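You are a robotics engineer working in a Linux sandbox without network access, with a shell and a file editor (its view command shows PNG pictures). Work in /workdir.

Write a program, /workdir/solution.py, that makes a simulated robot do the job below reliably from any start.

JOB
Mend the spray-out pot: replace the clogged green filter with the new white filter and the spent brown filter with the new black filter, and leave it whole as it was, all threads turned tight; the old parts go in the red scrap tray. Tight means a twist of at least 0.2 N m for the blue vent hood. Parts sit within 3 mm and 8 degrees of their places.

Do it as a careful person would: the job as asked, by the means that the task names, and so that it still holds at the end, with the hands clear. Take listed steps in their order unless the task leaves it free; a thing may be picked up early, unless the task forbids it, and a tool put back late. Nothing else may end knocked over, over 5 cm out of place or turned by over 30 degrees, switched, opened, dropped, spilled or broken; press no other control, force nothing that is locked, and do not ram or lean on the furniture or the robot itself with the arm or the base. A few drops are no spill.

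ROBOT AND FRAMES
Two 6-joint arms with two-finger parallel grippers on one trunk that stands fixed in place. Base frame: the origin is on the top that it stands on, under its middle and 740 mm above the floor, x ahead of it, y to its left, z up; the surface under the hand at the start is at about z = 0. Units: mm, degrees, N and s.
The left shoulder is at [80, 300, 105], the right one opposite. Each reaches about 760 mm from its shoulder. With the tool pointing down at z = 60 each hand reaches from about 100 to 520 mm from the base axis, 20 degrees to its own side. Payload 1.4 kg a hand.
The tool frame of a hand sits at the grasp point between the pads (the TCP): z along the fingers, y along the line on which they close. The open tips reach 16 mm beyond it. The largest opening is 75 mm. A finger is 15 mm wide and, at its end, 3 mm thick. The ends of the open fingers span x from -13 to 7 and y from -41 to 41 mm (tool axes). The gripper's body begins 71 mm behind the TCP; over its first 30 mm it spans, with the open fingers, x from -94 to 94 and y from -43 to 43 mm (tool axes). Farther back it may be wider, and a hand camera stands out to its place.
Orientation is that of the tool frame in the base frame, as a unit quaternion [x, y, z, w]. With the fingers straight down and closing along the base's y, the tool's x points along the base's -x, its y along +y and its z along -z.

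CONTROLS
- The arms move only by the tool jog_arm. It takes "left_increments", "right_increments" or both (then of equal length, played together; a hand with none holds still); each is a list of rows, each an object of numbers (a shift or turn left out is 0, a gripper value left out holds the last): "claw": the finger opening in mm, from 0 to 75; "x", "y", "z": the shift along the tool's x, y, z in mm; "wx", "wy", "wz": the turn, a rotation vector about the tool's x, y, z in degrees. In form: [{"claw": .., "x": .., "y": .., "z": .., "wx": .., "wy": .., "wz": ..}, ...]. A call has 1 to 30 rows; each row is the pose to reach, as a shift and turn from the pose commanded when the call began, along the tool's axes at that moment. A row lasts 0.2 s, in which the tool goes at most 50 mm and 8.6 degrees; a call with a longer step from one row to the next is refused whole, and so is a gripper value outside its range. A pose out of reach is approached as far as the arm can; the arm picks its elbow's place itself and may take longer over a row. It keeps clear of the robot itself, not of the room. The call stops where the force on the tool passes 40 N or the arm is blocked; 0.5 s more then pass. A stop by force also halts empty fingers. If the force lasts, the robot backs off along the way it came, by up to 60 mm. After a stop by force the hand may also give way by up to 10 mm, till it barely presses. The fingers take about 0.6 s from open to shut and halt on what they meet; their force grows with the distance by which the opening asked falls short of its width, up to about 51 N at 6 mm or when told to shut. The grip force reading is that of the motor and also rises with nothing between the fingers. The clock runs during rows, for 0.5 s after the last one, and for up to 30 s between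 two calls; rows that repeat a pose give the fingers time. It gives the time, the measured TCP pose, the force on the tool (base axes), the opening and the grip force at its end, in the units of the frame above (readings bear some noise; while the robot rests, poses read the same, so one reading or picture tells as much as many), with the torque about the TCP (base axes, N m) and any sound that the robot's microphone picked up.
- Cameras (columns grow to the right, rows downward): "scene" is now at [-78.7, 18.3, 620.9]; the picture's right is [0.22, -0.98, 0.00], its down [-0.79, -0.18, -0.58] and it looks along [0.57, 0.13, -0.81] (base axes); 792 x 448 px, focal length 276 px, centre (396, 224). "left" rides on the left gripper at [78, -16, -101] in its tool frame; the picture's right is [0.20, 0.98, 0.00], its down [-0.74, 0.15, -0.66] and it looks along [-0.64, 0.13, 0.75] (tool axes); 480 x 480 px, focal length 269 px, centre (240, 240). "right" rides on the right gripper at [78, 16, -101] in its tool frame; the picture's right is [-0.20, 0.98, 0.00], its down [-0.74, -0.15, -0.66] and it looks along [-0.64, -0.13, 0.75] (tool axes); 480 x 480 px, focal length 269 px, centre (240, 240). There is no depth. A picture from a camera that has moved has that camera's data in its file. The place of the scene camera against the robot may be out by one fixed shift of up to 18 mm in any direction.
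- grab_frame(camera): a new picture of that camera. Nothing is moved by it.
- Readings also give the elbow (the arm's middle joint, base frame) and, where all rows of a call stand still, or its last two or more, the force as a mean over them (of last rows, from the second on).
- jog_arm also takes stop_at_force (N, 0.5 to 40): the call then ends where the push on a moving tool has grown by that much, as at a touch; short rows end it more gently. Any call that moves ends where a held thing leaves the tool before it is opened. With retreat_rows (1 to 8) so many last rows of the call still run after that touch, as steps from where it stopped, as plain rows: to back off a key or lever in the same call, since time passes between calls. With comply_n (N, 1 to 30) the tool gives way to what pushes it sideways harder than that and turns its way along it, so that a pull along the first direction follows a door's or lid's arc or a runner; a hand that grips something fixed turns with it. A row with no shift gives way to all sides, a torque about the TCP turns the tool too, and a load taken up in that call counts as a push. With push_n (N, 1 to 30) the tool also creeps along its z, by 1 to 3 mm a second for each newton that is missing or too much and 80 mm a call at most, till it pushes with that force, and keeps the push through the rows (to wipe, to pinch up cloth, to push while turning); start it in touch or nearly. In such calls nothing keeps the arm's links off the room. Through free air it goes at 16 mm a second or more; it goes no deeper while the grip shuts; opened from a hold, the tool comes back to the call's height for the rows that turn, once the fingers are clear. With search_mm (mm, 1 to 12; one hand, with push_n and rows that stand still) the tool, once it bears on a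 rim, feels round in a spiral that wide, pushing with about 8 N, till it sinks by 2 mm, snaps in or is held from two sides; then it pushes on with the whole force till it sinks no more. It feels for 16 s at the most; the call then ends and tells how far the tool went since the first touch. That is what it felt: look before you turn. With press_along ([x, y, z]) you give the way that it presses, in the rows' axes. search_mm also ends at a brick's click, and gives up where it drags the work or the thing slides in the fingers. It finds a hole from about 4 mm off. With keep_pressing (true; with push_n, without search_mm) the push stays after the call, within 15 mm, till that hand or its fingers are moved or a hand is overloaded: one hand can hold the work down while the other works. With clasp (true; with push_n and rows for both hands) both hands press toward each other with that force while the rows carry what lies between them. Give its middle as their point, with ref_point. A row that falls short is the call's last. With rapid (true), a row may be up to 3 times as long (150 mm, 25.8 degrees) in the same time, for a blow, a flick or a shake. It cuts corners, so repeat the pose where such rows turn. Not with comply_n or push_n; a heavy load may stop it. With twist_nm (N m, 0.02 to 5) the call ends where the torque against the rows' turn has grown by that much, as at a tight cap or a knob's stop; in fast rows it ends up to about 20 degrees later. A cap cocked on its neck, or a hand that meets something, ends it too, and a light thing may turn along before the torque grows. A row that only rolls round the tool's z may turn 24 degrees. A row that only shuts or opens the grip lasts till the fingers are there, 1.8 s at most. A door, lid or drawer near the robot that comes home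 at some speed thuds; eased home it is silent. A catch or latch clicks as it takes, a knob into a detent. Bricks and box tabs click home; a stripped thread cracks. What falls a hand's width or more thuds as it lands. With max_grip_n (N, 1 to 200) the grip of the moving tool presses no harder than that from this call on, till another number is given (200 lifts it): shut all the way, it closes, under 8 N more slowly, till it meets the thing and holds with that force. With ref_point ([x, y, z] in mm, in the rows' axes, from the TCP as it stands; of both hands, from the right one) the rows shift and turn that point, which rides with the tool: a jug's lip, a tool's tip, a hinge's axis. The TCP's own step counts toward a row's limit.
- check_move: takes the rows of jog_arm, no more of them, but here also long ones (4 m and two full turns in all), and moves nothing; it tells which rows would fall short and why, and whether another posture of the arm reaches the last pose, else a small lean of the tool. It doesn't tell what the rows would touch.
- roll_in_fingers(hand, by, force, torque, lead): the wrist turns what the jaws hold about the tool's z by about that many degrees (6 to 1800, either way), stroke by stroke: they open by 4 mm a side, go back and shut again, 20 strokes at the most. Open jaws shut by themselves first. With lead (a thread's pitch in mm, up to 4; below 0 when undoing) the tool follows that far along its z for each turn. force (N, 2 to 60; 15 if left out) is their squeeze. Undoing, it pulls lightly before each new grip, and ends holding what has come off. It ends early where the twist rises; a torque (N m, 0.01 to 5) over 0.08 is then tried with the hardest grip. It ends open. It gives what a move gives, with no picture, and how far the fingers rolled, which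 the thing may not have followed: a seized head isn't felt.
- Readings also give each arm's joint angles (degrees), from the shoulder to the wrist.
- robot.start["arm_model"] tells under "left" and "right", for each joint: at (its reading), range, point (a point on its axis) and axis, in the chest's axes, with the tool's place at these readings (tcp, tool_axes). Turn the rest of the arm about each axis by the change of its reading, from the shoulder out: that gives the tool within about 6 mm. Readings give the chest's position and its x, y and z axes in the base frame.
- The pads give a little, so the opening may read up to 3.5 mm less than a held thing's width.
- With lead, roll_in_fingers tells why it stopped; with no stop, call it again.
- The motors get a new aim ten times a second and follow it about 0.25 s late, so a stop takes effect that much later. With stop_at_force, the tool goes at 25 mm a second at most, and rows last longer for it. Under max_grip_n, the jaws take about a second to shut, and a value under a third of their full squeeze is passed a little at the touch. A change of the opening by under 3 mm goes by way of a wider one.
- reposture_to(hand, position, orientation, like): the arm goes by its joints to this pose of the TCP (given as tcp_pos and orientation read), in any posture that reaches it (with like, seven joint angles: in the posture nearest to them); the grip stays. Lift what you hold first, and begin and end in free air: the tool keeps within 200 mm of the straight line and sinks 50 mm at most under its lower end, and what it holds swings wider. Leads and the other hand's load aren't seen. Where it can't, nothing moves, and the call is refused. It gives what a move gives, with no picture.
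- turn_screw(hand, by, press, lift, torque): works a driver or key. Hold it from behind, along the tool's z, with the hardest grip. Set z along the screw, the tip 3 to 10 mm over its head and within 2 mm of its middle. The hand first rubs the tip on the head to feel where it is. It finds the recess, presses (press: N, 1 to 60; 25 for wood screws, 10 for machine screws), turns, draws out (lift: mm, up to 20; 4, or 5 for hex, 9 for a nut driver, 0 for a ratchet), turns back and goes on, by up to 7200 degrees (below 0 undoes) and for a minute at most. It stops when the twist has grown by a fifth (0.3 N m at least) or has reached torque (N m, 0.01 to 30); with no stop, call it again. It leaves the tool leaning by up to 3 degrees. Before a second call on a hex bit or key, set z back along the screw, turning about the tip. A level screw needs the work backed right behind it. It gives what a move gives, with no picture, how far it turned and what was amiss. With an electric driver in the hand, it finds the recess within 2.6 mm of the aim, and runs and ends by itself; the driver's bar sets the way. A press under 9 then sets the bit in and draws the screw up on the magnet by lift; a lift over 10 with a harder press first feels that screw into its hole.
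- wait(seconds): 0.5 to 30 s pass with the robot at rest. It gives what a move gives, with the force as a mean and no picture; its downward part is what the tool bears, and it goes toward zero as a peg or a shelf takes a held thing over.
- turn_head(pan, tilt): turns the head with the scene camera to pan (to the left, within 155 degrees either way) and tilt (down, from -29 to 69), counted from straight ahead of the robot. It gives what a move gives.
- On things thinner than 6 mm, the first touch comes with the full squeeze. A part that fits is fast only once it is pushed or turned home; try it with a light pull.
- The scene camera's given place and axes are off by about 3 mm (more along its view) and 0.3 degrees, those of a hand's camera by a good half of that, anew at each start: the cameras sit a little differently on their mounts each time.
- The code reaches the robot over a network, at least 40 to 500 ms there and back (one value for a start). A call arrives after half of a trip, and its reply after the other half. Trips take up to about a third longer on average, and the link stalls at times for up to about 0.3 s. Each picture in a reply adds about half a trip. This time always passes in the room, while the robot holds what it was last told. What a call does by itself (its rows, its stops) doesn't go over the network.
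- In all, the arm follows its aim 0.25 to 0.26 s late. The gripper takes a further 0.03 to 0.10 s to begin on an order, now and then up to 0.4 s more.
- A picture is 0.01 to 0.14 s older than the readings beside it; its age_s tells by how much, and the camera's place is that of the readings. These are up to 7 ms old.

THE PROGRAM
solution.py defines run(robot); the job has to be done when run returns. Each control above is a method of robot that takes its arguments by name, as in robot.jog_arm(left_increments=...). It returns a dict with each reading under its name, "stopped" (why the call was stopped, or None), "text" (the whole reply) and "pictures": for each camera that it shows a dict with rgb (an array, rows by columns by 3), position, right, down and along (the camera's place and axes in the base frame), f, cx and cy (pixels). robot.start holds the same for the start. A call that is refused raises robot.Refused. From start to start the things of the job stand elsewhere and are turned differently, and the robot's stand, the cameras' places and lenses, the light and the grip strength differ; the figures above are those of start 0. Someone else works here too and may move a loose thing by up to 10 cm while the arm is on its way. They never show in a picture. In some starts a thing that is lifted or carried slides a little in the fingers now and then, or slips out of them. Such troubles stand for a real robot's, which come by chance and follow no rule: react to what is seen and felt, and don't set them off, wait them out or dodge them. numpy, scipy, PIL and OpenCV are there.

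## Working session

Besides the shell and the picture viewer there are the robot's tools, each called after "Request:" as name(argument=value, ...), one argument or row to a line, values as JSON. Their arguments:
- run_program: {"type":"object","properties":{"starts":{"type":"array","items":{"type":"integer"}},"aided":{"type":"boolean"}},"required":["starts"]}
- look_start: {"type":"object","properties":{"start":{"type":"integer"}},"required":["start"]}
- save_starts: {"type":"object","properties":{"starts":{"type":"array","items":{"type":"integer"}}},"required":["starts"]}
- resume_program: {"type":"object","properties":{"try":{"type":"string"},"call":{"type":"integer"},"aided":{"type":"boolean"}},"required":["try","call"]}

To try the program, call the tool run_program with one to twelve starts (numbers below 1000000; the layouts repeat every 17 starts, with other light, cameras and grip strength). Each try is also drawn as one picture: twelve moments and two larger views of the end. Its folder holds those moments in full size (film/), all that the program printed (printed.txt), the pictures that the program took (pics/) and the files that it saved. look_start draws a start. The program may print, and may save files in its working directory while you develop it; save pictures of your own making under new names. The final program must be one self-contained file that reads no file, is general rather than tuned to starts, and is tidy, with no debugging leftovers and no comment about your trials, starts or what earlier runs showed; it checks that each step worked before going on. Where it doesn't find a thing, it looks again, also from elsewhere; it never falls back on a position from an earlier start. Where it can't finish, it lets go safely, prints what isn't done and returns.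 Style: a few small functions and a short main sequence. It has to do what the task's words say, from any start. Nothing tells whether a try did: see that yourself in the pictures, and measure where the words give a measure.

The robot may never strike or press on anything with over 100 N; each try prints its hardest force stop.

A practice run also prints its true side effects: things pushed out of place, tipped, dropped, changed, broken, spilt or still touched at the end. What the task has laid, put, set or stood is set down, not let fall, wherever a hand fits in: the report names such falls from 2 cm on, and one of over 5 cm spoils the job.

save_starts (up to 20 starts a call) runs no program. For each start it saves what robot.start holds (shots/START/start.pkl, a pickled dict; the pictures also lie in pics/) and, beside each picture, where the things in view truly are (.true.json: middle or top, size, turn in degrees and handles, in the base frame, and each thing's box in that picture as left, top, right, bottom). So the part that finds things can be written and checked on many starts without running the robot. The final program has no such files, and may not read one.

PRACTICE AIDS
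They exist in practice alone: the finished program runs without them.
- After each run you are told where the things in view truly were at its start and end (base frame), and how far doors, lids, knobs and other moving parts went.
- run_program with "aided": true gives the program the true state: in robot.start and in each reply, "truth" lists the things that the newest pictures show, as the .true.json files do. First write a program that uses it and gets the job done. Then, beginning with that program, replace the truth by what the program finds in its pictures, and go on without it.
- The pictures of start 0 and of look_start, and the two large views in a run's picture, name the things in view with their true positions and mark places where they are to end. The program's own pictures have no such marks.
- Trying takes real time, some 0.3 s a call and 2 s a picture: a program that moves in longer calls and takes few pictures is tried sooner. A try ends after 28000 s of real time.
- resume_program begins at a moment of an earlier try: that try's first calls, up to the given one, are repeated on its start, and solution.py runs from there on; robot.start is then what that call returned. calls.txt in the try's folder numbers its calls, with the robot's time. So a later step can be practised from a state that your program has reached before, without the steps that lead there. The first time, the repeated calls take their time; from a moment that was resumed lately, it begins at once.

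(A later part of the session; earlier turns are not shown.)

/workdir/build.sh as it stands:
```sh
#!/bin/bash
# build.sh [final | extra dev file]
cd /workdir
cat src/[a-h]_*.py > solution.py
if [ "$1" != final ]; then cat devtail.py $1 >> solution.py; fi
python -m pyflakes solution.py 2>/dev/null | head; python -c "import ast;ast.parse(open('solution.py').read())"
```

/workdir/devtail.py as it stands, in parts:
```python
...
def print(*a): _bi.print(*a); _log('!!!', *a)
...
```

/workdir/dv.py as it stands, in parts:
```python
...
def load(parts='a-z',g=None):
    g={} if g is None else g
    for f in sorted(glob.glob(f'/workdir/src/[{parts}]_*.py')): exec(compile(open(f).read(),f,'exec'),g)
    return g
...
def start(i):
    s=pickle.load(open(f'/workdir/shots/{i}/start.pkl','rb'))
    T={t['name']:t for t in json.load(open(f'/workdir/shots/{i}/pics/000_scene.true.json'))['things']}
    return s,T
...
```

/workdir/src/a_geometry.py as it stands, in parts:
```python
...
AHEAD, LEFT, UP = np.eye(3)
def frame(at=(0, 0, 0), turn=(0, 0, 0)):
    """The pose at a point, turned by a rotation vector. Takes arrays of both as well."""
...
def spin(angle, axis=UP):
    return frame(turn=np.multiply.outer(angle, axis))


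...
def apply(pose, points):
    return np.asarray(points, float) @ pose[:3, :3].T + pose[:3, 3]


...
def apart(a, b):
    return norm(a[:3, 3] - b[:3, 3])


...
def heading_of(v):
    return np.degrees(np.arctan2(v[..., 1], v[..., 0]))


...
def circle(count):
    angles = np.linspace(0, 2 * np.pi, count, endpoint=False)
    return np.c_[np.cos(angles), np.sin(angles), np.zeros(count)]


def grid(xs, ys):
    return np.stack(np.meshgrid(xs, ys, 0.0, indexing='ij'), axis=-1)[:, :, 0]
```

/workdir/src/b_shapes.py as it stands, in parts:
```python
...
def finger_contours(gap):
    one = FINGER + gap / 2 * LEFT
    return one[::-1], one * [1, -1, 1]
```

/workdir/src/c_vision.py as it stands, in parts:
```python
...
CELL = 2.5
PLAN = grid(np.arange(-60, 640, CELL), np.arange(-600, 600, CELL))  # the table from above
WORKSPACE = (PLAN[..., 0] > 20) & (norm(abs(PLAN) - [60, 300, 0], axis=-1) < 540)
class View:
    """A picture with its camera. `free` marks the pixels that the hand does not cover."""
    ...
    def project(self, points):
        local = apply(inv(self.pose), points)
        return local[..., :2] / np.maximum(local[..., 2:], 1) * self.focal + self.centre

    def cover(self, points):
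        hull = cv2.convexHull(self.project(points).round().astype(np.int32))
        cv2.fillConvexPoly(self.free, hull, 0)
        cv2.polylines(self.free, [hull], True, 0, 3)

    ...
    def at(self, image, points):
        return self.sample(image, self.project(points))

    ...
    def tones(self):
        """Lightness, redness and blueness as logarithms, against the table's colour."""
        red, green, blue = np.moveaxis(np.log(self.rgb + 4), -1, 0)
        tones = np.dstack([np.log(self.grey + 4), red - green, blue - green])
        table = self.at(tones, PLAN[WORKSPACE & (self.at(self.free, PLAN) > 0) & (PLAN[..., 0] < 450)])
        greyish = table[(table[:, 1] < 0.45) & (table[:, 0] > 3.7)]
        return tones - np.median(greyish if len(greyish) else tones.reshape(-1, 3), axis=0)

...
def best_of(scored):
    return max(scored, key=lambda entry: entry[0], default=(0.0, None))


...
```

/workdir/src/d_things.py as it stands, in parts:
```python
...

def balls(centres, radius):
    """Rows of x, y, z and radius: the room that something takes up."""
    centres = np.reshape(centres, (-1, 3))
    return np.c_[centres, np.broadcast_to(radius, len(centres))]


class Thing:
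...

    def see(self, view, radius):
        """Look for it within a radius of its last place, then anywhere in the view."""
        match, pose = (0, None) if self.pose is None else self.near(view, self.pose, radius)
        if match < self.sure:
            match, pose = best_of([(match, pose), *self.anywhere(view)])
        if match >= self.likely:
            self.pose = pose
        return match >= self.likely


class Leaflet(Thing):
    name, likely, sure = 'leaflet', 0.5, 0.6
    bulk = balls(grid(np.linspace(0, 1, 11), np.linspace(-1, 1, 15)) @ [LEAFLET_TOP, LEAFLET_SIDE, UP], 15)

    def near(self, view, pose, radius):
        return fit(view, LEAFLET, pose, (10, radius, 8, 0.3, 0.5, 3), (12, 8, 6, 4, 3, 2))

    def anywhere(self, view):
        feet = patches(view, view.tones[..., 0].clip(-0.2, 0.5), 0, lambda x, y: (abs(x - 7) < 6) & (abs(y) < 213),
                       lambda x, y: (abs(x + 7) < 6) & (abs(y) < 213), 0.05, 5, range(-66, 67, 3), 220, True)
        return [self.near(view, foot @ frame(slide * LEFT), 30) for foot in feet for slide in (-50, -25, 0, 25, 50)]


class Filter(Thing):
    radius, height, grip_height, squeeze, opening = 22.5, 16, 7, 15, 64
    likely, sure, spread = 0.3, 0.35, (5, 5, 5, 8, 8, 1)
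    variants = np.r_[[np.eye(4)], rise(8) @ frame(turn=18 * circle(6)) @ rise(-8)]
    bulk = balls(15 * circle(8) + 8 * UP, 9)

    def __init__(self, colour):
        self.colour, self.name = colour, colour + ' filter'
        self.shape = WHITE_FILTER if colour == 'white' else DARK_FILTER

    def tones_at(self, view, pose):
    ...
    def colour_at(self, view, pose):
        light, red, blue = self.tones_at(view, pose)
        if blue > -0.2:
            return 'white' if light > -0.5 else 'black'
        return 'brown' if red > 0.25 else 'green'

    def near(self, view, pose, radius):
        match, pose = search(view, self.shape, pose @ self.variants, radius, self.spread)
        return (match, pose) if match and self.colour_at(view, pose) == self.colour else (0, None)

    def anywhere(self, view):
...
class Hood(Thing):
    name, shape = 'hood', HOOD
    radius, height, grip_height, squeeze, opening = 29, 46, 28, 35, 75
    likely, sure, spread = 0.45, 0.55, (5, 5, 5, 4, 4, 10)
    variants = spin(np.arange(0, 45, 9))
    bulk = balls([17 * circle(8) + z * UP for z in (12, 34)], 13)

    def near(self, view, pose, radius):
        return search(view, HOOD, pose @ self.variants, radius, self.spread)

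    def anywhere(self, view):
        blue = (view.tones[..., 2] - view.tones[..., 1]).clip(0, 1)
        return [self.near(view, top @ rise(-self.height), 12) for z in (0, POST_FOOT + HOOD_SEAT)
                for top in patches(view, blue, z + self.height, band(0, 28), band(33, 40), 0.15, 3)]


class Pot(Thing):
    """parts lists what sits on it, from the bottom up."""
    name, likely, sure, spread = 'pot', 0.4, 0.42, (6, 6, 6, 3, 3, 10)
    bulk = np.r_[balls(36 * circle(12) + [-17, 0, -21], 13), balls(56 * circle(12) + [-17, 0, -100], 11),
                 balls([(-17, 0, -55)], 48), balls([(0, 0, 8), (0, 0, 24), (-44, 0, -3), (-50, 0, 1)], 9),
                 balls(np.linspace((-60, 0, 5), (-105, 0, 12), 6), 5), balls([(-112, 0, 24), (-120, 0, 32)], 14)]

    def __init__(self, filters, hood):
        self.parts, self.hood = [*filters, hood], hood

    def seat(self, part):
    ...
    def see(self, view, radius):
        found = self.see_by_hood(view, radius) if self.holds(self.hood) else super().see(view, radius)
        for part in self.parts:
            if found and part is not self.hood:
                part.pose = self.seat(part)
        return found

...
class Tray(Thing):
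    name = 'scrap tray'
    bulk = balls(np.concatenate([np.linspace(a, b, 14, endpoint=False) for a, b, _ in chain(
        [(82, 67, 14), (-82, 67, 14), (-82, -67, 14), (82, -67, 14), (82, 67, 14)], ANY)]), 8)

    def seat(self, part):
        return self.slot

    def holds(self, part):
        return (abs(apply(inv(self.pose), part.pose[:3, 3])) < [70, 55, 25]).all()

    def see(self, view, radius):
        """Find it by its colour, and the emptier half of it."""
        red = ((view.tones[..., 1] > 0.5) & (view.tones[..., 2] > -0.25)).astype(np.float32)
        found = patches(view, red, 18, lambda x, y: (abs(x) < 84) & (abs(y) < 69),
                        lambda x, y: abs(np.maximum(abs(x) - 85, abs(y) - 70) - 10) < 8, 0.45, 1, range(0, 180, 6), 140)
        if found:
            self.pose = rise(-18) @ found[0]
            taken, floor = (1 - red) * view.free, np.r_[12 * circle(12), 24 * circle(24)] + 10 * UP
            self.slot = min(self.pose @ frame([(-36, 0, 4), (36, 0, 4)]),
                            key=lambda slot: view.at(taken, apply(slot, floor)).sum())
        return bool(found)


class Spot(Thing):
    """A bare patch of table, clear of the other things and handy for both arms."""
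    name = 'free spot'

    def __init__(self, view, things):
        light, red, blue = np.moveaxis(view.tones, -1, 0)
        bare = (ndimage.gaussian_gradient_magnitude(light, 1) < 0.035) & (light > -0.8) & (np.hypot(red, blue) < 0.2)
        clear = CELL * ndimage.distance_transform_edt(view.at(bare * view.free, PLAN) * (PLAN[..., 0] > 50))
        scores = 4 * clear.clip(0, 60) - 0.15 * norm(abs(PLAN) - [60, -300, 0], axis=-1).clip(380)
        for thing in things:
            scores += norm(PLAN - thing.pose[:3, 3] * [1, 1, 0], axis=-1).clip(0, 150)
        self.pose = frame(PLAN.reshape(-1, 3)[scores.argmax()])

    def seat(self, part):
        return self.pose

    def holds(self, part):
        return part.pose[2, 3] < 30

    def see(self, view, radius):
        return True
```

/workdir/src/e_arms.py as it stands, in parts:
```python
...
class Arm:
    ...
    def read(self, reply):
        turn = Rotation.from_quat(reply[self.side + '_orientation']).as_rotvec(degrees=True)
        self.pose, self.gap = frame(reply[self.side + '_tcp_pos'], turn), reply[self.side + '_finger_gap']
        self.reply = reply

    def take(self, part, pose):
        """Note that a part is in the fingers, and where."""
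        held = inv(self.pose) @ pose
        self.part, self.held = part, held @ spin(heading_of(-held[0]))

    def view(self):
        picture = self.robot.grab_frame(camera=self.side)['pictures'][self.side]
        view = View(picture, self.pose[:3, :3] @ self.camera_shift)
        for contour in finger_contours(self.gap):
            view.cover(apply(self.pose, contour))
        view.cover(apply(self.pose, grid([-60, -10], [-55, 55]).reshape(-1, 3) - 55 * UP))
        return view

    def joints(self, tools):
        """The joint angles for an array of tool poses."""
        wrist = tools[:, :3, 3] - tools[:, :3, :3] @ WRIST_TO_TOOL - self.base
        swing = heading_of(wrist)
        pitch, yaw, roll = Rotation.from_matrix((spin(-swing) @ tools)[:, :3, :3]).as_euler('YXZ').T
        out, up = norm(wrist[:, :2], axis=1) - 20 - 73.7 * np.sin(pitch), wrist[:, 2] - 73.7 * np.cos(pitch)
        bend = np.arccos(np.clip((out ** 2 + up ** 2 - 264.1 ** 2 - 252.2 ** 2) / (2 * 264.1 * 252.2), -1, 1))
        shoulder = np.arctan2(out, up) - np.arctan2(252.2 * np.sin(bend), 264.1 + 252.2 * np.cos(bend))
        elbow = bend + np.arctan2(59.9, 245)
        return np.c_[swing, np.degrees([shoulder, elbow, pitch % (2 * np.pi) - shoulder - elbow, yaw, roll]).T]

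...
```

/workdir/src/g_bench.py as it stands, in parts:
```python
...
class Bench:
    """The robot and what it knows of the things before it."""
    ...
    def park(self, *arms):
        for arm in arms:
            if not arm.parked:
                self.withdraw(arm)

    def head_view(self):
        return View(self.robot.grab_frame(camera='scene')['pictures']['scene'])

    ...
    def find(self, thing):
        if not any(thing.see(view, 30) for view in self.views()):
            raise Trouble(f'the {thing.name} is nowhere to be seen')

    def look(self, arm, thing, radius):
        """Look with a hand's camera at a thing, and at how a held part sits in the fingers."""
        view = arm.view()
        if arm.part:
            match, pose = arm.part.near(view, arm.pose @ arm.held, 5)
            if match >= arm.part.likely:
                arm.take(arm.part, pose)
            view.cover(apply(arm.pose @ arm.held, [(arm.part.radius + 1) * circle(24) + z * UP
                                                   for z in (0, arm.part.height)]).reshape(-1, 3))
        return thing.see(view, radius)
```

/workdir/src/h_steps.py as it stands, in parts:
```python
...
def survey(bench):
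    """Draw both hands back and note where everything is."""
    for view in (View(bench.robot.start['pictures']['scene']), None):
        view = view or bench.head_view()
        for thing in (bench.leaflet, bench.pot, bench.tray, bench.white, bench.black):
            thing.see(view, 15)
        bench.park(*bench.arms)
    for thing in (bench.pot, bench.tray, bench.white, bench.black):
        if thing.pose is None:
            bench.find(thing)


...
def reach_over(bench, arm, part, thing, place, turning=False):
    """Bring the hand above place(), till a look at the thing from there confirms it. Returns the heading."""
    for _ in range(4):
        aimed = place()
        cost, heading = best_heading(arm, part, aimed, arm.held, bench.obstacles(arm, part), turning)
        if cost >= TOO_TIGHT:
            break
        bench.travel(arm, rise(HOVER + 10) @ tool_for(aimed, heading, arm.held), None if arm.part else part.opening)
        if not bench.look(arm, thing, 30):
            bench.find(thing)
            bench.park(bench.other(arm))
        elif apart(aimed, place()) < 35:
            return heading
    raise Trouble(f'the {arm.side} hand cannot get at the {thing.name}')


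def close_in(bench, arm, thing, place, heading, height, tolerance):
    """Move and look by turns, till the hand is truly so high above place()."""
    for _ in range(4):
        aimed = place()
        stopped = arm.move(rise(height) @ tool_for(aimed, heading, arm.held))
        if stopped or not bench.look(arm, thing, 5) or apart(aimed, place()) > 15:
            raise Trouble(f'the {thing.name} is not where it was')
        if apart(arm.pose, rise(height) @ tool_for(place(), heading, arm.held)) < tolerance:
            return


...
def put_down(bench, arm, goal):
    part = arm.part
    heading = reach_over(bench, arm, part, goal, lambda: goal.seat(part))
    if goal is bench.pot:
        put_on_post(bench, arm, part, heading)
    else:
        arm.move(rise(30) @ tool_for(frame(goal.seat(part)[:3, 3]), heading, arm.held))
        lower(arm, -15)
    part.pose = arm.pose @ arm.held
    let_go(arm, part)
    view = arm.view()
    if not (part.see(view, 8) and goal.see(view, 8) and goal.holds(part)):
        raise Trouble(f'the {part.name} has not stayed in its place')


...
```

View /workdir/pics/z.png

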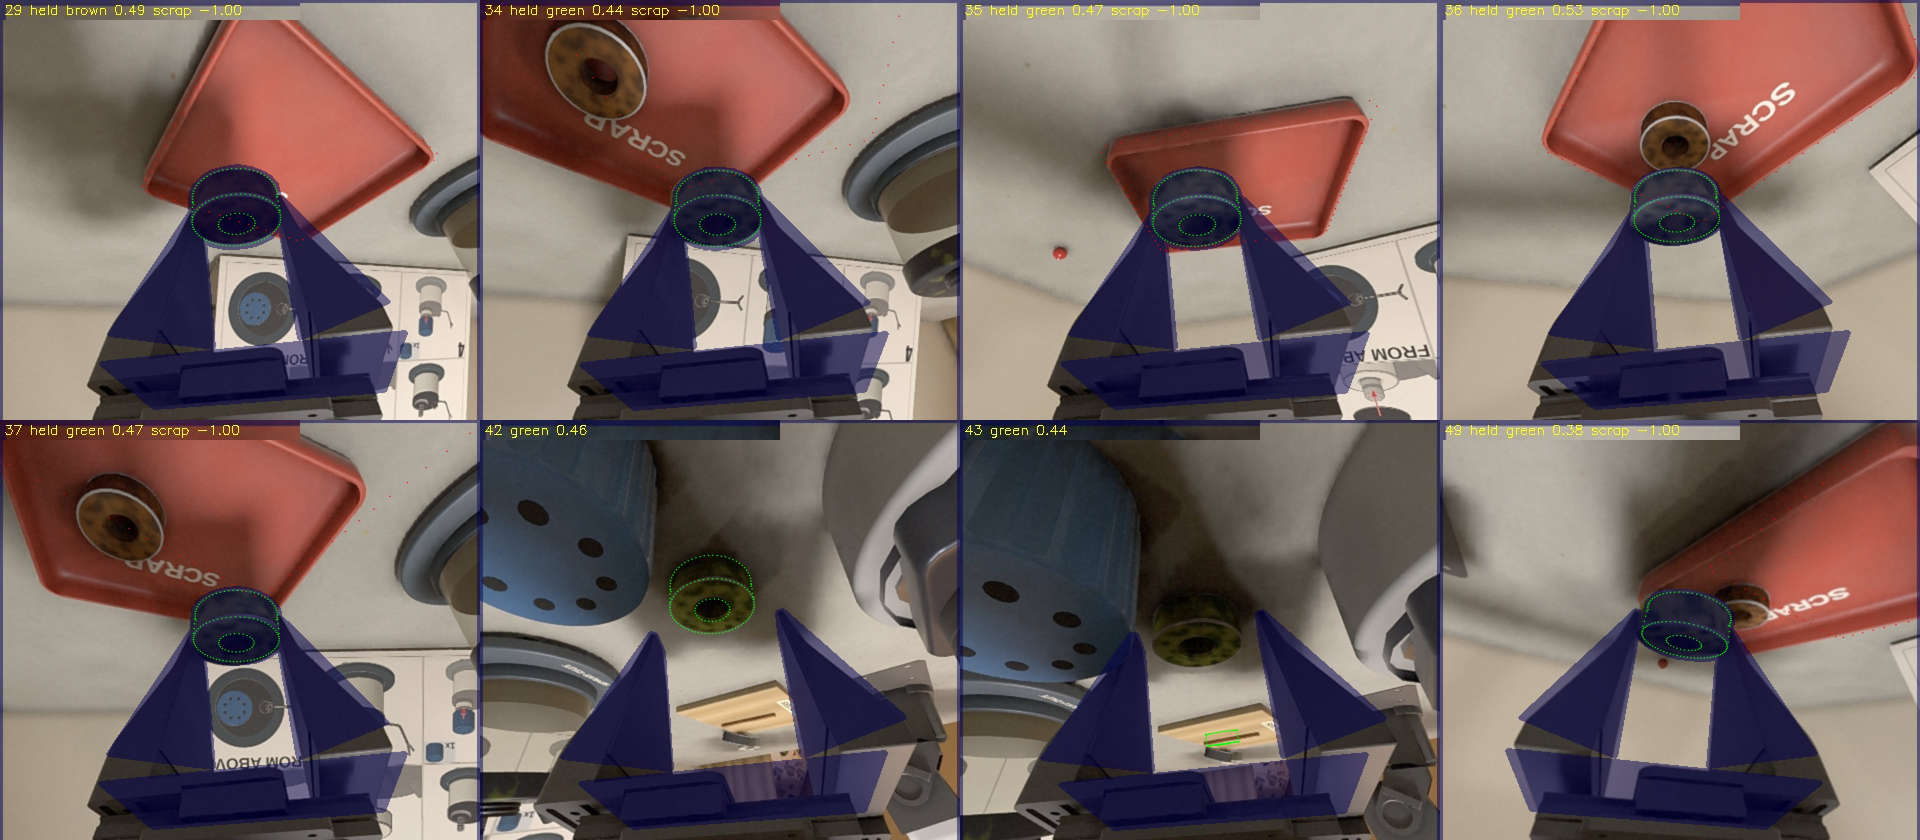

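```bash
cd /workdir; python - <<'E'
s=open('src/d_things.py').read()
s=s.replace('''        """Look for it within a radius of its last place, then anywhere in the view."""
        match, pose = (0, None) if self.pose is None else self.near(view, self.pose, radius)
        if match < self.sure:
            match, pose = best_of([(match, pose), *self.anywhere(view)])
        if match >= self.likely:
            self.pose = pose
        return match >= self.likely
''','''        """Look for it within a radius of its last place; unless that is a close one, then anywhere in the view."""
        match, pose = (0, None) if self.pose is None else self.near(view, self.pose, radius)
        if match < self.sure and radius > CLOSE:
            match, pose = best_of([(match, pose), *self.anywhere(view)])
        found = match >= (self.sure if radius > CLOSE else self.likely)
        if found:
            self.pose = pose
        return found
''')
s=s.replace('''def balls(''','''CLOSE, WIDE = 7.5, 30  # how far from its last place a thing is sought


def balls(''')
s=s.replace("likely, sure, spread = 0.3, 0.35, (5, 5, 5, 8, 8, 1)","likely, sure, spread = 0.2, 0.36, (5, 5, 5, 8, 8, 1)")
s=s.replace("likely, sure, spread = 0.45, 0.55, (5, 5, 5, 4, 4, 10)","likely, sure, spread = 0.4, 0.5, (5, 5, 5, 4, 4, 10)")
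s=s.replace("'pot', 0.4, 0.42,","'pot', 0.35, 0.42,")
s=s.replace("variants = spin(np.arange(0, 45, 9))","variants = spin(np.arange(-18, 19, 9))")
s=s.replace('''        if blue > -0.2:
            return 'white' if light > -0.5 else 'black'
        return 'brown' if red > 0.25 else 'green'
''','''        if max(abs(red), abs(blue)) < 0.25:
            return 'white' if light > -0.5 else 'black'
        if blue < -0.25 and light < -0.1:
            return 'brown' if red > 0.2 else 'green'
''')
a=s.index("    def see(self, view, radius):\n        \"\"\"Find it by its colour"); b=s.index("class Spot")
s=s[:a]+'''    def see(self, view, radius):
        """Lay its outline over the red in the picture, and pick the emptier half of it."""
        red = (view.tones[..., 1] > 0.45) * (view.free > 0) * np.float32(1)
        votes, steps = view.at(2 * red - view.free, PLAN + 18 * UP), np.arange(-110, 111, CELL)
        headings, scores = np.arange(0, 180, 4), []
        for heading in headings:
            outline = (abs(apply(spin(-heading), grid(steps, steps))) < [84, 69, 1]).all(axis=-1)
            scores.append(cv2.filter2D(votes, -1, np.float32(outline / outline.sum())) * WORKSPACE)
            if self.pose is not None:
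                scores[-1] += 0.03 * np.cos(np.radians(heading - heading_of(self.pose[:, 0]))) ** 2
                scores[-1] -= 0.0005 * norm(PLAN - self.pose[:3, 3], axis=-1).clip(0, 100)
        turn, i, j = np.unravel_index(np.argmax(scores), np.shape(scores))
        if scores[turn][i, j] < 0.35:
            return False
        self.pose = frame(PLAN[i, j], headings[turn] * UP)
        taken = (view.free > 0) * np.float32((view.tones[..., 1] < 0.45) | (view.tones[..., 2] < -0.3))
        self.slot = min(self.pose @ frame([(-36, 0, 4), (36, 0, 4)]), key=lambda slot: view.at(
            taken, apply(slot, np.r_[12 * circle(12), 20 * circle(24)] + 10 * UP)).sum() + 0.1 * apart(slot, self.slot))
        return True


'''+s[b:]
s=s.replace("    name = 'scrap tray'\n","    name, slot = 'scrap tray', frame((0, 0, 0))\n")
open('src/d_things.py','w').write(s)

s=open('src/e_arms.py').read()
a=s.index("    def view(self):"); b=s.index("    def joints(")
s=s[:a]+'''    def view(self):
        """A picture from the hand. It also tells how a held part now sits in the fingers."""
        picture = self.robot.grab_frame(camera=self.side)['pictures'][self.side]
        view, part = View(picture, self.pose[:3, :3] @ self.camera_shift), self.part
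        if part:
            match, pose = part.near(view, self.pose @ self.held, CLOSE)
            if match >= part.likely:
                self.take(part, pose)
            view.cover(apply(self.pose @ self.held, [(part.radius + 1) * circle(24) + z * UP for z in (0, part.height)]))
        for contour in finger_contours(self.gap):
            view.cover(apply(self.pose, contour))
        view.cover(apply(self.pose, grid([-60, 20], [-70, 70]) - 55 * UP))
        return view

'''+s[b:]
open('src/e_arms.py','w').write(s)
s=open('src/c_vision.py').read()
s=s.replace("self.project(points).round().astype(np.int32))","self.project(points).reshape(-1, 2).round().astype(np.int32))")
open('src/c_vision.py','w').write(s)
s=open('src/g_bench.py').read()
a=s.index("    def look(")
s=s[:a].rstrip()+'\n\n\n'
s=s.replace("thing.see(view, 30)","thing.see(view, WIDE)")
open('src/g_bench.py','w').write(s)
s=open('src/h_steps.py').read()
import re
s=s.replace("bench.look(arm, thing, 30)","thing.see(arm.view(), WIDE)")
s=re.sub(r"bench\.look\(arm, (\w+), 5\)",r"\1.see(arm.view(), CLOSE)",s)
s=s.replace("thing.see(view, 15)","thing.see(view, WIDE)").replace("see(view, 8)","see(view, CLOSE)")
s=s.replace("def close_in(bench, arm,","def close_in(arm,").replace("close_in(bench, arm,","close_in(arm,")
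open('src/h_steps.py','w').write(s)
E
cat >> dv.py <<'E'
def logged(run,n,View,masked=True):
    run=glob.glob(f'/workdir/runs/{run}*')[0]
    d=pickle.load(open(f'{run}/ov/{n:03d}.pkl','rb')); v=View(d['pic'],d['shift'])
    if masked: v.free=np.unpackbits(d['free'])[:v.free.size].reshape(v.free.shape)
    return v,d
E
cat > t_tray.py <<'E'
from dv import *
load('a-d',globals())
for n in (3,29,30,34,35,36,37,49):
    v,d=logged('010',n,View); t=Tray()
    for prior in (None,frame((305,-250,0),72*UP)):
        t.pose=prior; t0=time.time(); r=t.see(v,30); print(n,r,t.pose[:2,3] if r else '',heading_of(t.pose[:,0]).round() if r else '',t.slot[:2,3],round(time.time()-t0,1),end=' | ')
    print()
E
python t_tray.py
```

```text
3 True [ 310.  -252.5] 76.0 [ 318.7 -217.6] 2.5 | 3 True [ 307.5 -252.5] 76.0 [ 316.2 -217.6] 2.6 | 
29 True [ 305. -235.] 76.0 [ 313.7 -200.1] 2.1 | 29 True [ 305.  -237.5] 76.0 [ 313.7 -202.6] 2.7 | 
30 True [ 312.5 -237.5] 76.0 [ 321.2 -202.6] 2.4 | 30 True [ 312.5 -237.5] 76.0 [ 321.2 -202.6] 2.7 | 
34 True [ 315.  -232.5] 80.0 [ 321.3 -197. ] 2.3 | 34 True [ 315.  -232.5] 80.0 [ 321.3 -197. ] 2.5 | 
35 True [ 297.5 -227.5] 76.0 [ 306.2 -192.6] 2.3 | 35 True [ 297.5 -227.5] 76.0 [ 306.2 -192.6] 2.5 | 
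36 True [ 305. -240.] 76.0 [ 313.7 -205.1] 2.3 | 36 True [ 305. -240.] 76.0 [ 313.7 -205.1] 2.4 | 
37 True [ 312.5 -235. ] 80.0 [ 318.8 -199.5] 1.8 | 37 True [ 312.5 -235. ] 80.0 [ 318.8 -199.5] 2.4 | 
49 True [ 327.5 -257.5] 156.0 [ 294.6 -242.9] 2.1 | 49 True [ 325.  -257.5] 156.0 [ 292.1 -242.9] 2.3 | 
```

```bash
cd /workdir; sed -i 's/scores\[-1\] += 0.03 \*/scores[-1] += 0.08 */' src/d_things.py
cat >> devtail.py <<'E'
def _resumed(robot, on_pot, base=None):
    """a bench for a resumed try"""
    s = dict(robot.wait(seconds=0.5)); s['pictures'] = {c: robot.grab_frame(camera=c)['pictures'][c] for c in ('left', 'right', 'scene')}
    robot.start = s
    b = Bench(robot)
    if base is not None:
        class _R: start = _pickle.load(open(f'/workdir/shots/{base}/start.pkl', 'rb'))
        for a in b.arms: a.camera_shift = Arm(_R, a.side).camera_shift
    b.pot.parts = [getattr(b, n) for n in on_pot]
    return b
E
cat > exp1.py <<'E'
def dev_run(robot):
    b=_resumed(robot,['green'],0)
    survey(b); b.hood.see(b.head_view(),WIDE)
    for st in [(bring,b.green,b.tray),(bring,b.white,b.pot),(bring,b.black,b.pot),(bring,b.hood,b.pot),(tighten,)]:
        st[0](b,*st[1:])
    b.park(*b.arms)
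E
./build.sh exp1.py; sed -n 100,108p runs/010_start0/calls.txt | cut -c1-150
```

```text
100 189.5 s jog_arm
101 192.5 s jog_arm
102 193.6 s jog_arm
103 194.8 s jog_arm
104 196.3 s jog_arm
105 196.4 s grab_frame
106 203.3 s jog_arm
107 203.4 s grab_frame
108 205.8 s jog_arm
```

Request:
resume_program(
  try="010_start0",
  call=105,
  aided=true,
)

```text
start 0: the program crashed; ended at 411 s after 144 calls; force stops 0; side effects: none; picture: runs/011_start0/film.png
truly, at the start (base frame, mm): spray-out pot middle [298.0, 1.0, 71.0], turned -112.0 degrees; white filter middle [339.0, 387.0, 8.0], turned -113.0 degrees; black filter middle [302.0, 286.0, 15.0], turned -75.0 degrees; blue vent hood middle [283.0, -34.0, 121.0], turned -112.0 degrees; scrap tray top [307.0, -239.0, 4.0], turned -105.0 degrees; red scrap tray middle [307.0, -239.0, 11.0], turned -105.0 degrees; red bead middle [318.0, -458.0, 7.0], turned -89.0 degrees; filter board middle [224.0, 218.0, 7.0], turned -97.0 degrees; spray-out pot leaflet middle [545.0, -26.0, 133.0], turned -86.0 degrees
truly, at the end (base frame, mm): spray-out pot middle [297.0, -3.0, 71.0], turned -107.0 degrees; white filter middle [285.0, -38.0, 114.0], turned 177.0 degrees; black filter middle [287.0, -38.0, 130.0], turned -126.0 degrees; blue vent hood middle [286.0, -39.0, 127.0], turned 20.0 degrees; clogged green filter middle [315.0, -202.0, 12.0], turned -123.0 degrees; spent brown filter middle [297.0, -271.0, 12.0], turned -124.0 degrees; scrap tray top [307.0, -239.0, 4.0], turned -105.0 degrees; filter board middle [224.0, 218.0, 7.0], turned -97.0 degrees; spray-out pot leaflet middle [545.0, -26.0, 133.0], turned -86.0 degrees; red scrap tray middle [307.0, -239.0, 11.0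], turned -105.0 degrees; brass key peg middle [-42.0, -118.0, 11.0], turned -89.0 degrees
Traceback (most recent call last):
  File "solution.py", line 1033, in run
    try: globals().get('dev_run', _run)(_Robot(robot))
         ~~~~~~~~~~~~~~~~~~~~~~~~~~~~~~^^^^^^^^^^^^^^^
  File "solution.py", line 1050, in dev_run
    st[0](b,*st[1:])
    ~~~~~^^^^^^^^^^^
  File "solution.py", line 972, in g
    r = f(*a, **k)
  File "solution.py", line 841, in tighten
    for count, path in zip(range(12), strokes(bench, arm, heading, DO_UP)):
                       ~~~^^^^^^^^^^^^^^^^^^^^^^^^^^^^^^^^^^^^^^^^^^^^^^^^
  File "solution.py", line 811, in strokes
    arm.follow(tool_for(hood.pose, np.linspace(before, angle, 100), arm.held))
    ~~~~~~~~~~^^^^^^^^^^^^^^^^^^^^^^^^^^^^^^^^^^^^^^^^^^^^^^^^^^^^^^^^^^^^^^^^
  File "solution.py", line 602, in follow
    self.send(batch, claw, **options)
    ~~~~~~~~~^^^^^^^^^^^^^^^^^^^^^^^^
  File "solution.py", line 972, in g
    r = f(*a, **k)
  File "solution.py", line 588, in send
    self.read(self.robot.jog_arm(**{self.side + '_increments': rows}, **options))
              ~~~~~~~~~~~~~~~~~~^^^^^^^^^^^^^^^^^^^^^^^^^^^^^^^^^^^^^^^^^^^^^^^^
  File "solution.py", line 982, in g
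    _N['call'] += 1; r = f(**k)
                         ~^^^^^
Refused: row 1 steps farther than a row can; nothing moved
```

```bash
cd /workdir; cat > lo.sh <<'E'
#!/bin/bash
# lo.sh run : compact log without calls
grep -v '^  #' /workdir/runs/$1*/log.txt | sed -E 's/ true \[/ T[/; s/\.0([],])/\1/g; s/ +/ /g; s/ real.*//; s/ filter//' | cut -c1-${2:-130}
E
chmod +x lo.sh; ./lo.sh 011 | sed -n '12,200p'; grep -A3 '== lower' runs/011_start0/log.txt | cut -c1-190 | grep '#.* t'
```

```text
 v6 #8 hood m=0.75 [110.8 -92.2 5.4] t[-0.1 -0. ] h-18 T[114, -82, 23] yaw 48.0 tilt 0
== bring ['green', 'scrap tray'] #8
== pick_up ['green', 'scrap tray'] #8
 arm ('right', 20)
 v7 #10 pot m=0.51 [288. -33.1 109.8] t[0.5 0.6] h-103 T[297, -3, 71] yaw -107.0 tilt 0
 heading 47 rel 0
 v8 #12 pot m=0.51 [286.3 -33. 108.2] t[ 1.5 -0.1] h-103 T[297, -3, 71] yaw -107.0 tilt 0
 v9 #14 pot m=0.49 [287.6 -33.7 108.8] t[ 1.7 -0.3] h-98 T[297, -3, 71] yaw -107.0 tilt 0
== grip ['green'] #14
 held green at [ 0. 0. -0.] lean 20.0 side 0.0
== put_down ['scrap tray'] #16
 v10 #18 held green m=0.38 [ 316.6 -217.7 68.5] t[ 2.9 -1.1] h32 T[312, -222, 77] yaw -123.0 tilt 2 tones [-169. -2. -107.]
 held green at [-1.8 -0.6 1.4] lean 17.1 side -1.8
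 v10 #18 scrap tray m=-1.00 [ 312.5 -235. 0. ] t[0. 0.] h80 T[307, -239, 11] yaw -105.0 tilt 0
 heading 33 rel 15
== lower [] #19
 v11 #24 green m=0.68 [ 319.2 -197.4 2.5] t[ 1.1 -1.6] h33 T[315, -202, 12] yaw -123.0 tilt 0 tones [-92. -5. -87.]
 v11 #24 scrap tray m=-1.00 [ 315. -232.5 0. ] t[0. 0.] h80 T[307, -239, 11] yaw -105.0 tilt 0
== bring ['white', 'pot'] #24
== pick_up ['white', 'pot'] #24
 arm ('left', 20)
 v12 #27 white m=0.52 [325.1 420.1 3.5] t[ 1. -2.4] h0 T[317, 419, 8] yaw -110.0 tilt 1 tones [43. -1. 5.]
 v13 #29 white m=0.56 [310.7 441.5 2.5] t[ 3.6 -2.5] h0 T[308, 431, 8] yaw -103.0 tilt 0 tones [60. -1. 5.]
 heading 24 rel 0
 v14 #31 white m=0.46 [306. 438.9 2.9] t[0.2 1.8] h1 T[308, 431, 8] yaw -103.0 tilt 0 tones [28. 0. 4.]
 v15 #33 white m=0.45 [309.5 439.8 0.9] t[ 0.6 -3.1] h1 T[308, 431, 8] yaw -103.0 tilt 0 tones [-5. 1. 2.]
== grip ['white'] #33
 held white at [0. 0. 0.] lean 20.0 side 0.0
== put_down ['pot'] #35
 v16 #37 held white m=0.41 [285.5 -33.5 175. ] t[ 1.6 -1.3] h-56 T[284, -26, 179] yaw 177.0 tilt 2 tones [-38. 3. 2.]
 held white at [0.3 0.5 0.1] lean 19.7 side -1.0
 v16 #37 pot m=0.51 [286.6 -48.5 112.8] t[-2.2 -1.2] h-109 T[297, -3, 71] yaw -107.0 tilt 0
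 heading -56 rel 0
== put_on_post ['white'] #37
 v17 #39 held white m=0.47 [287.1 -47.1 151. ] t[-0.9 -1.6] h-56 T[285, -38, 155] yaw 177.0 tilt 2 tones [-36. 2. 1.]
 held white at [-0.1 0.6 0.7] lean 19.7 side -1.7
 v17 #39 pot m=0.56 [286.7 -48.4 113.1] t[-2.4 -1.5] h-109 T[297, -3, 71] yaw -107.0 tilt 0
 v18 #41 held white m=0.47 [286.6 -48.9 153.1] t[-2.4 -1.8] h-56 T[284, -39, 156] yaw 177.0 tilt 3 tones [-35. 3. 1.]
 held white at [-0.3 0.7 0.7] lean 19.7 side -2.0
 v18 #41 pot m=0.55 [287. -48.3 113.9] t[-2.4 -1.5] h-109 T[297, -3, 71] yaw -107.0 tilt 0
 v19 #43 held white m=0.48 [287.3 -48.8 153.8] t[-2.5 -1.8] h-56 T[285, -40, 157] yaw 177.0 tilt 3 tones [-35. 4. 2.]
 held white at [-0.3 0.6 0.7] lean 19.6 side -2.0
 v19 #43 pot m=0.56 [287.1 -48.3 113.6] t[-2.3 -1.5] h-109 T[297, -3, 71] yaw -107.0 tilt 0
== lower [] #43
 v20 #48 held white m=0.47 [288.4 -49.9 153.4] t[-2.3 -1.6] h-56 T[286, -40, 158] yaw 177.0 tilt 3 tones [-34. 3. 1.]
 held white at [-0.4 1.1 1.1] lean 19.6 side -2.2
 v20 #48 pot m=0.57 [286.8 -48.2 112.7] t[-2.3 -1.4] h-109 T[297, -3, 71] yaw -107.0 tilt 0
== lower [] #48
 v21 #53 held white m=0.49 [285.3 -45.6 151.2] t[-2. -1.1] h-56 T[284, -36, 155] yaw 177.0 tilt 3 tones [-32. 3. 1.]
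 held white at [-0.3 0.5 1. ] lean 19.7 side -1.9
 v21 #53 pot m=0.56 [286.5 -48.6 113.5] t[-2.5 -1.5] h-109 T[297, -3, 71] yaw -107.0 tilt 0
 v22 #55 held white m=0.48 [285.1 -46.4 154. ] t[-2.3 -1.2] h-56 T[284, -37, 157] yaw 177.0 tilt 3 tones [-33. 3. 1.]
 held white at [-0.4 0.6 0.7] lean 19.7 side -1.8
 v22 #55 pot m=0.54 [285.7 -48.9 114. ] t[-2.4 -1.5] h-110 T[297, -3, 71] yaw -107.0 tilt 0
== lower [] #55
 v23 #60 white m=0.44 [284.3 -48.1 115. ] t[-7.5 -0.2] h-56 T[285, -38, 114] yaw 177.0 tilt 0 tones [-13. 3. 1.]
 v23 #60 pot m=0.57 [286.5 -49.1 113.4] t[-2.5 -1.7] h-108 T[297, -3, 71] yaw -107.0 tilt 0
== bring ['black', 'pot'] #60
== pick_up ['black', 'pot'] #60
 arm ('left', 20)
 v24 #62 black m=0.49 [303.4 285.2 7.7] t[-1. 16.6] h-2 T[302, 286, 15] yaw -75.0 tilt 21 tones [-81. -3. 9.]
 heading -4 rel 0
 v25 #64 black m=0.53 [302.4 285.7 6.5] t[-0.4 18.5] h-2 T[302, 286, 15] yaw -75.0 tilt 21 tones [-84. -3. 10.]
 v26 #66 black m=0.49 [301.2 285.7 6. ] t[-0.6 18.9] h-2 T[302, 286, 15] yaw -75.0 tilt 21 tones [-84. -3. 10.]
== grip ['black'] #66
 held black at [ 0. -0. 0.] lean 20.0 side -0.0
== put_down ['pot'] #68
 v27 #70 held black m=0.41 [285.2 -47.5 194.9] t[-2.7 -1.4] h-57 T[284, -40, 196] yaw -127.0 tilt 1 tones [-189. 5. 3.]
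 held black at [ 1.7 0.5 -0.7] lean 19.9 side 0.2
 v27 #70 pot m=0.55 [288.7 -48.4 114. ] t[-3.5 -3.1] h-108 T[297, -3, 71] yaw -107.0 tilt 0
 heading -57 rel 0
== put_on_post ['black'] #70
 v28 #72 held black m=0.38 [286.8 -46.4 151.9] t[-2.7 -2.9] h-57 T[286, -38, 152] yaw -127.0 tilt 0 tones [-176. 5. 5.]
 held black at [ 1.8 0.3 -1. ] lean 20.1 side -0.1
 v28 #72 pot m=0.56 [287.2 -48. 114.9] t[-2.5 -1.7] h-108 T[297, -3, 71] yaw -107.0 tilt 0
 v29 #74 held black m=0.38 [292.1 -51.3 153.6] t[-3.5 -4.2] h-57 T[287, -40, 157] yaw -128.0 tilt 0 tones [-171. 3. 4.]
 held black at [-1. 1.9 3.4] lean 18.9 side -1.3
 v29 #74 pot m=0.54 [287.5 -47.9 113.8] t[-2.7 -1.9] h-108 T[297, -3, 71] yaw -107.0 tilt 0
 v30 #76 held black m=0.38 [288.1 -48.2 153.2] t[-2.7 -2.3] h-57 T[282, -36, 158] yaw -128.0 tilt 3 tones [-179. 3. 4.]
 held black at [-2.3 2. 4.9] lean 18.5 side -1.5
 v30 #76 pot m=0.53 [287.4 -48.5 113.3] t[-2.6 -1.7] h-108 T[297, -3, 71] yaw -107.0 tilt 0
== lower [] #76
 v31 #82 held black m=0.44 [284.4 -46. 157.2] t[-6.2 -3.5] h-57 T[283, -37, 158] yaw -127.0 tilt 3 tones [-176. 4. 5.]
 held black at [ 1.5 0.2 -0.9] lean 14.5 side -0.9
 v31 #82 pot m=0.55 [288.1 -48.4 112.6] t[-2.5 -1.4] h-106 T[297, -3, 71] yaw -107.0 tilt 0
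 v32 #84 held black m=0.43 [289.4 -50.4 153.2] t[-2.7 -0.9] h-57 T[289, -42, 155] yaw -126.0 tilt 1 tones [-176. 2. 5.]
 held black at [ 1.5 -0.1 -0.8] lean 14.5 side -0.8
 v32 #84 pot m=0.52 [286.9 -47.8 111.8] t[-2.5 -1.3] h-108 T[297, -3, 71] yaw -107.0 tilt 0
 v33 #86 held black m=0.42 [287.6 -47.8 150.1] t[-2.5 -1.3] h-57 T[289, -39, 151] yaw -126.0 tilt 2 tones [-179. 2. 4.]
 held black at [ 1.2 0.3 -0.9] lean 13.9 side -0.7
 v33 #86 pot m=0.52 [285.8 -48.7 112.3] t[-2.5 -1.1] h-107 T[297, -3, 71] yaw -107.0 tilt 0
 v34 #88 held black m=0.42 [287.6 -50.5 154.1] t[-2.1 -1.4] h-57 T[289, -41, 156] yaw -126.0 tilt 1 tones [-183. 5. 5.]
 held black at [ 1.5 0.3 -0.8] lean 14.9 side -1.1
 v34 #88 pot m=0.53 [285.3 -48.8 111.9] t[-2.4 -1.3] h-109 T[297, -3, 71] yaw -107.0 tilt 0
== lower [] #88
 v35 #94 held black m=0.42 [282.5 -44.6 151. ] t[-2.4 -1. ] h-57 T[284, -35, 152] yaw -126.0 tilt 2 tones [-176. 4. 4.]
 held black at [ 1.9 0.1 -1.2] lean 14.7 side -0.8
 v35 #94 pot m=0.53 [284.9 -48.8 112.9] t[-2.4 -1.1] h-109 T[297, -3, 71] yaw -107.0 tilt 0
 v36 #96 held black m=0.41 [284.2 -47.9 155. ] t[-2.5 -1. ] h-57 T[286, -39, 156] yaw -126.0 tilt 1 tones [-184. 3. 3.]
 held black at [ 1.6 0.3 -1.5] lean 15.1 side -0.7
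 v36 #96 pot m=0.52 [285.1 -49.3 112.5] t[-2.5 -1.3] h-109 T[297, -3, 71] yaw -107.0 tilt 0
 v37 #98 held black m=0.41 [282.3 -45.2 150.4] t[-2.6 -1. ] h-57 T[284, -36, 151] yaw -126.0 tilt 2 tones [-179. 4. 5.]
 held black at [ 1.6 0. -1.5] lean 14.7 side -0.7
 v37 #98 pot m=0.52 [285.1 -49.3 112.7] t[-2.4 -1.1] h-108 T[297, -3, 71] yaw -107.0 tilt 0
 v38 #100 held black m=0.42 [283.9 -48.1 155.3] t[-2.8 -1.3] h-57 T[285, -39, 156] yaw -126.0 tilt 1 tones [-176. 4. 4.]
 held black at [ 1.7 0.1 -2. ] lean 14.9 side -0.5
 v38 #100 pot m=0.50 [285.4 -49.1 112.3] t[-2.3 -1.2] h-108 T[297, -3, 71] yaw -107.0 tilt 0
== lower [] #100
 v39 #106 held black m=0.42 [286.6 -48.5 152.8] t[-2.2 -1.2] h-57 T[286, -40, 154] yaw -126.0 tilt 1 tones [-180. 4. 3.]
 held black at [ 1.4 -0.1 -1.4] lean 15.4 side -0.7
 v39 #106 pot m=0.51 [287.1 -48.1 112.1] t[-2.3 -1.2] h-107 T[297, -3, 71] yaw -107.0 tilt 0
 v40 #108 held black m=0.42 [289.4 -45. 150.4] t[-2.1 -1.1] h-57 T[289, -37, 152] yaw -126.0 tilt 2 tones [-172. 3. 5.]
 held black at [ 1.6 0. -1.2] lean 15.0 side -0.5
 v40 #108 pot m=0.50 [286.9 -47.7 112.2] t[-2.4 -1.2] h-108 T[297, -3, 71] yaw -107.0 tilt 0
 v41 #110 held black m=0.44 [289.1 -46.5 153. ] t[-2.3 -1.3] h-57 T[289, -38, 154] yaw -126.0 tilt 2 tones [-176. 3. 4.]
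 held black at [ 1.3 0. -1.3] lean 15.2 side -0.6
 v41 #110 pot m=0.52 [286. -48.4 112.8] t[-2.5 -1.4] h-109 T[297, -3, 71] yaw -107.0 tilt 0
 v42 #112 held black m=0.42 [287.6 -45.1 151.5] t[-2.4 -1.2] h-57 T[288, -36, 153] yaw -126.0 tilt 2 tones [-172. 3. 5.]
 held black at [ 1.4 -0.5 -1.2] lean 15.2 side -0.5
 v42 #112 pot m=0.50 [285.4 -48.6 113.1] t[-2.5 -1.4] h-109 T[297, -3, 71] yaw -107.0 tilt 0
== lower [] #112
 v43 #117 black m=0.54 [287.4 -48.7 127.9] t[-3.1 -1.9] h-57 T[287, -38, 130] yaw -126.0 tilt 0 tones [-135. 2. 5.]
 v43 #117 pot m=0.50 [286.3 -49.1 112.4] t[-2.1 -0.6] h-115 T[297, -3, 71] yaw -107.0 tilt 0
== bring ['hood', 'pot'] #117
== pick_up ['hood', 'pot'] #117
 arm ('right', 20)
 v44 #120 hood m=0.76 [108.9 -72.9 4.5] t[1.6 0.8] h-17 T[114, -82, 23] yaw 48.0 tilt 0
 heading 76 rel 0
 v45 #122 hood m=0.78 [109.4 -73.5 4. ] t[1.8 0.8] h-16 T[114, -82, 23] yaw 48.0 tilt 0
 v46 #124 hood m=0.71 [108.9 -73.9 3.9] t[1.8 0.8] h-16 T[114, -82, 23] yaw 48.0 tilt 0
== grip ['hood'] #124
 held hood at [-0. 0. 0.] lean 20.0 side 0.0
== put_down ['pot'] #126
 v47 #128 held hood m=0.76 [286.5 -48. 176.1] t[-1.5 -0.3] h45 T[285, -50, 197] yaw 20.0 tilt 3
 held hood at [-0.6 -0.1 -0.9] lean 19.7 side -0.2
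 v47 #128 pot m=0.46 [287.8 -33.3 108.4] t[-0.8 0.8] h-102 T[297, -3, 71] yaw -107.0 tilt 0
 heading 48 rel 0
== put_on_post ['hood'] #128
 v48 #130 held hood m=0.75 [287.8 -36.4 148.1] t[-1.5 0.6] h45 T[288, -40, 169] yaw 20.0 tilt 3
 held hood at [ 0.1 0.2 -1. ] lean 19.7 side -0.3
 v48 #130 pot m=0.58 [286.4 -33.1 108.2] t[1.3 0.1] h-102 T[297, -3, 71] yaw -107.0 tilt 0
 v49 #132 held hood m=0.74 [286.6 -32.4 146.7] t[1.2 0.3] h45 T[285, -36, 167] yaw 20.0 tilt 1
 held hood at [-0.1 -0.1 -1.2] lean 19.8 side -0.1
 v49 #132 pot m=0.62 [286.4 -33.4 108.4] t[1.6 0. ] h-109 T[297, -3, 71] yaw -107.0 tilt 0
 v50 #134 held hood m=0.75 [285.9 -33.8 147.3] t[1.5 0. ] h45 T[285, -37, 167] yaw 20.0 tilt 0
 held hood at [ 0.3 0. -1.4] lean 19.7 side -0.1
 v50 #134 pot m=0.59 [288.1 -34.2 108.9] t[ 1.5 -0.1] h-102 T[297, -3, 71] yaw -107.0 tilt 0
 v51 #136 held hood m=0.73 [288. -34.1 147.3] t[ 1.6 -0.2] h45 T[287, -38, 168] yaw 20.0 tilt 0
 held hood at [ 0.1 0. -0.9] lean 19.7 side -0.1
 v51 #136 pot m=0.61 [288.4 -34.1 108.5] t[ 1.4 -0.1] h-101 T[297, -3, 71] yaw -107.0 tilt 0
== lower [] #136
 v52 #141 hood m=0.78 [286.4 -33.4 106.7] t[ 1.4 -0.1] h45 T[286, -39, 127] yaw 20.0 tilt 0
 v52 #141 hood m=0.78 [286.4 -33.4 106.7] t[ 1.4 -0.1] h45 T[286, -39, 127] yaw 20.0 tilt 0
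 v52 #141 pot m=0.61 [286.2 -33.2 108.7] t[ 1.4 -0.3] h-105 T[297, -3, 71] yaw -107.0 tilt 0
== tighten [] #141
 arm ('right', 20)
 v53 #143 hood m=0.77 [286.4 -33.1 106.7] t[ 1.4 -0.2] h45 T[286, -39, 127] yaw 20.0 tilt 0
 v53 #143 pot m=0.57 [286.2 -33. 108.8] t[ 1.4 -0.4] h-105 T[297, -3, 71] yaw -107.0 tilt 0
 heading 50 rel 0
Traceback (most recent call last):
 File "solution.py", line 1033, in run
 try: globals().get('dev_run', _run)(_Robot(robot))
 ~~~~~~~~~~~~~~~~~~~~~~~~~~~~~~^^^^^^^^^^^^^^^
 File "solution.py", line 1050, in dev_run
 st[0](b,*st[1:])
 ~~~~~^^^^^^^^^^^
 File "solution.py", line 972, in g
 r = f(*a, **k)
 File "solution.py", line 841, in tighten
 for count, path in zip(range(12), strokes(bench, arm, heading, DO_UP)):
 ~~~^^^^^^^^^^^^^^^^^^^^^^^^^^^^^^^^^^^^^^^^^^^^^^^^
 File "solution.py", line 811, in strokes
 arm.follow(tool_for(hood.pose, np.linspace(before, angle, 100), arm.held))
 ~~~~~~~~~~^^^^^^^^^^^^^^^^^^^^^^^^^^^^^^^^^^^^^^^^^^^^^^^^^^^^^^^^^^^^^^^^
 File "solution.py", line 602, in follow
 self.send(batch, claw, **options)
 ~~~~~~~~~^^^^^^^^^^^^^^^^^^^^^^^^
 File "solution.py", line 972, in g
 r = f(*a, **k)
 File "solution.py", line 588, in send
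 self.read(self.robot.jog_arm(**{self.side + '_increments': rows}, **options))
 ~~~~~~~~~~~~~~~~~~^^^^^^^^^^^^^^^^^^^^^^^^^^^^^^^^^^^^^^^^^^^^^^^^
 File "solution.py", line 982, in g
 _N['call'] += 1; r = f(**k)
 ~^^^^^
```

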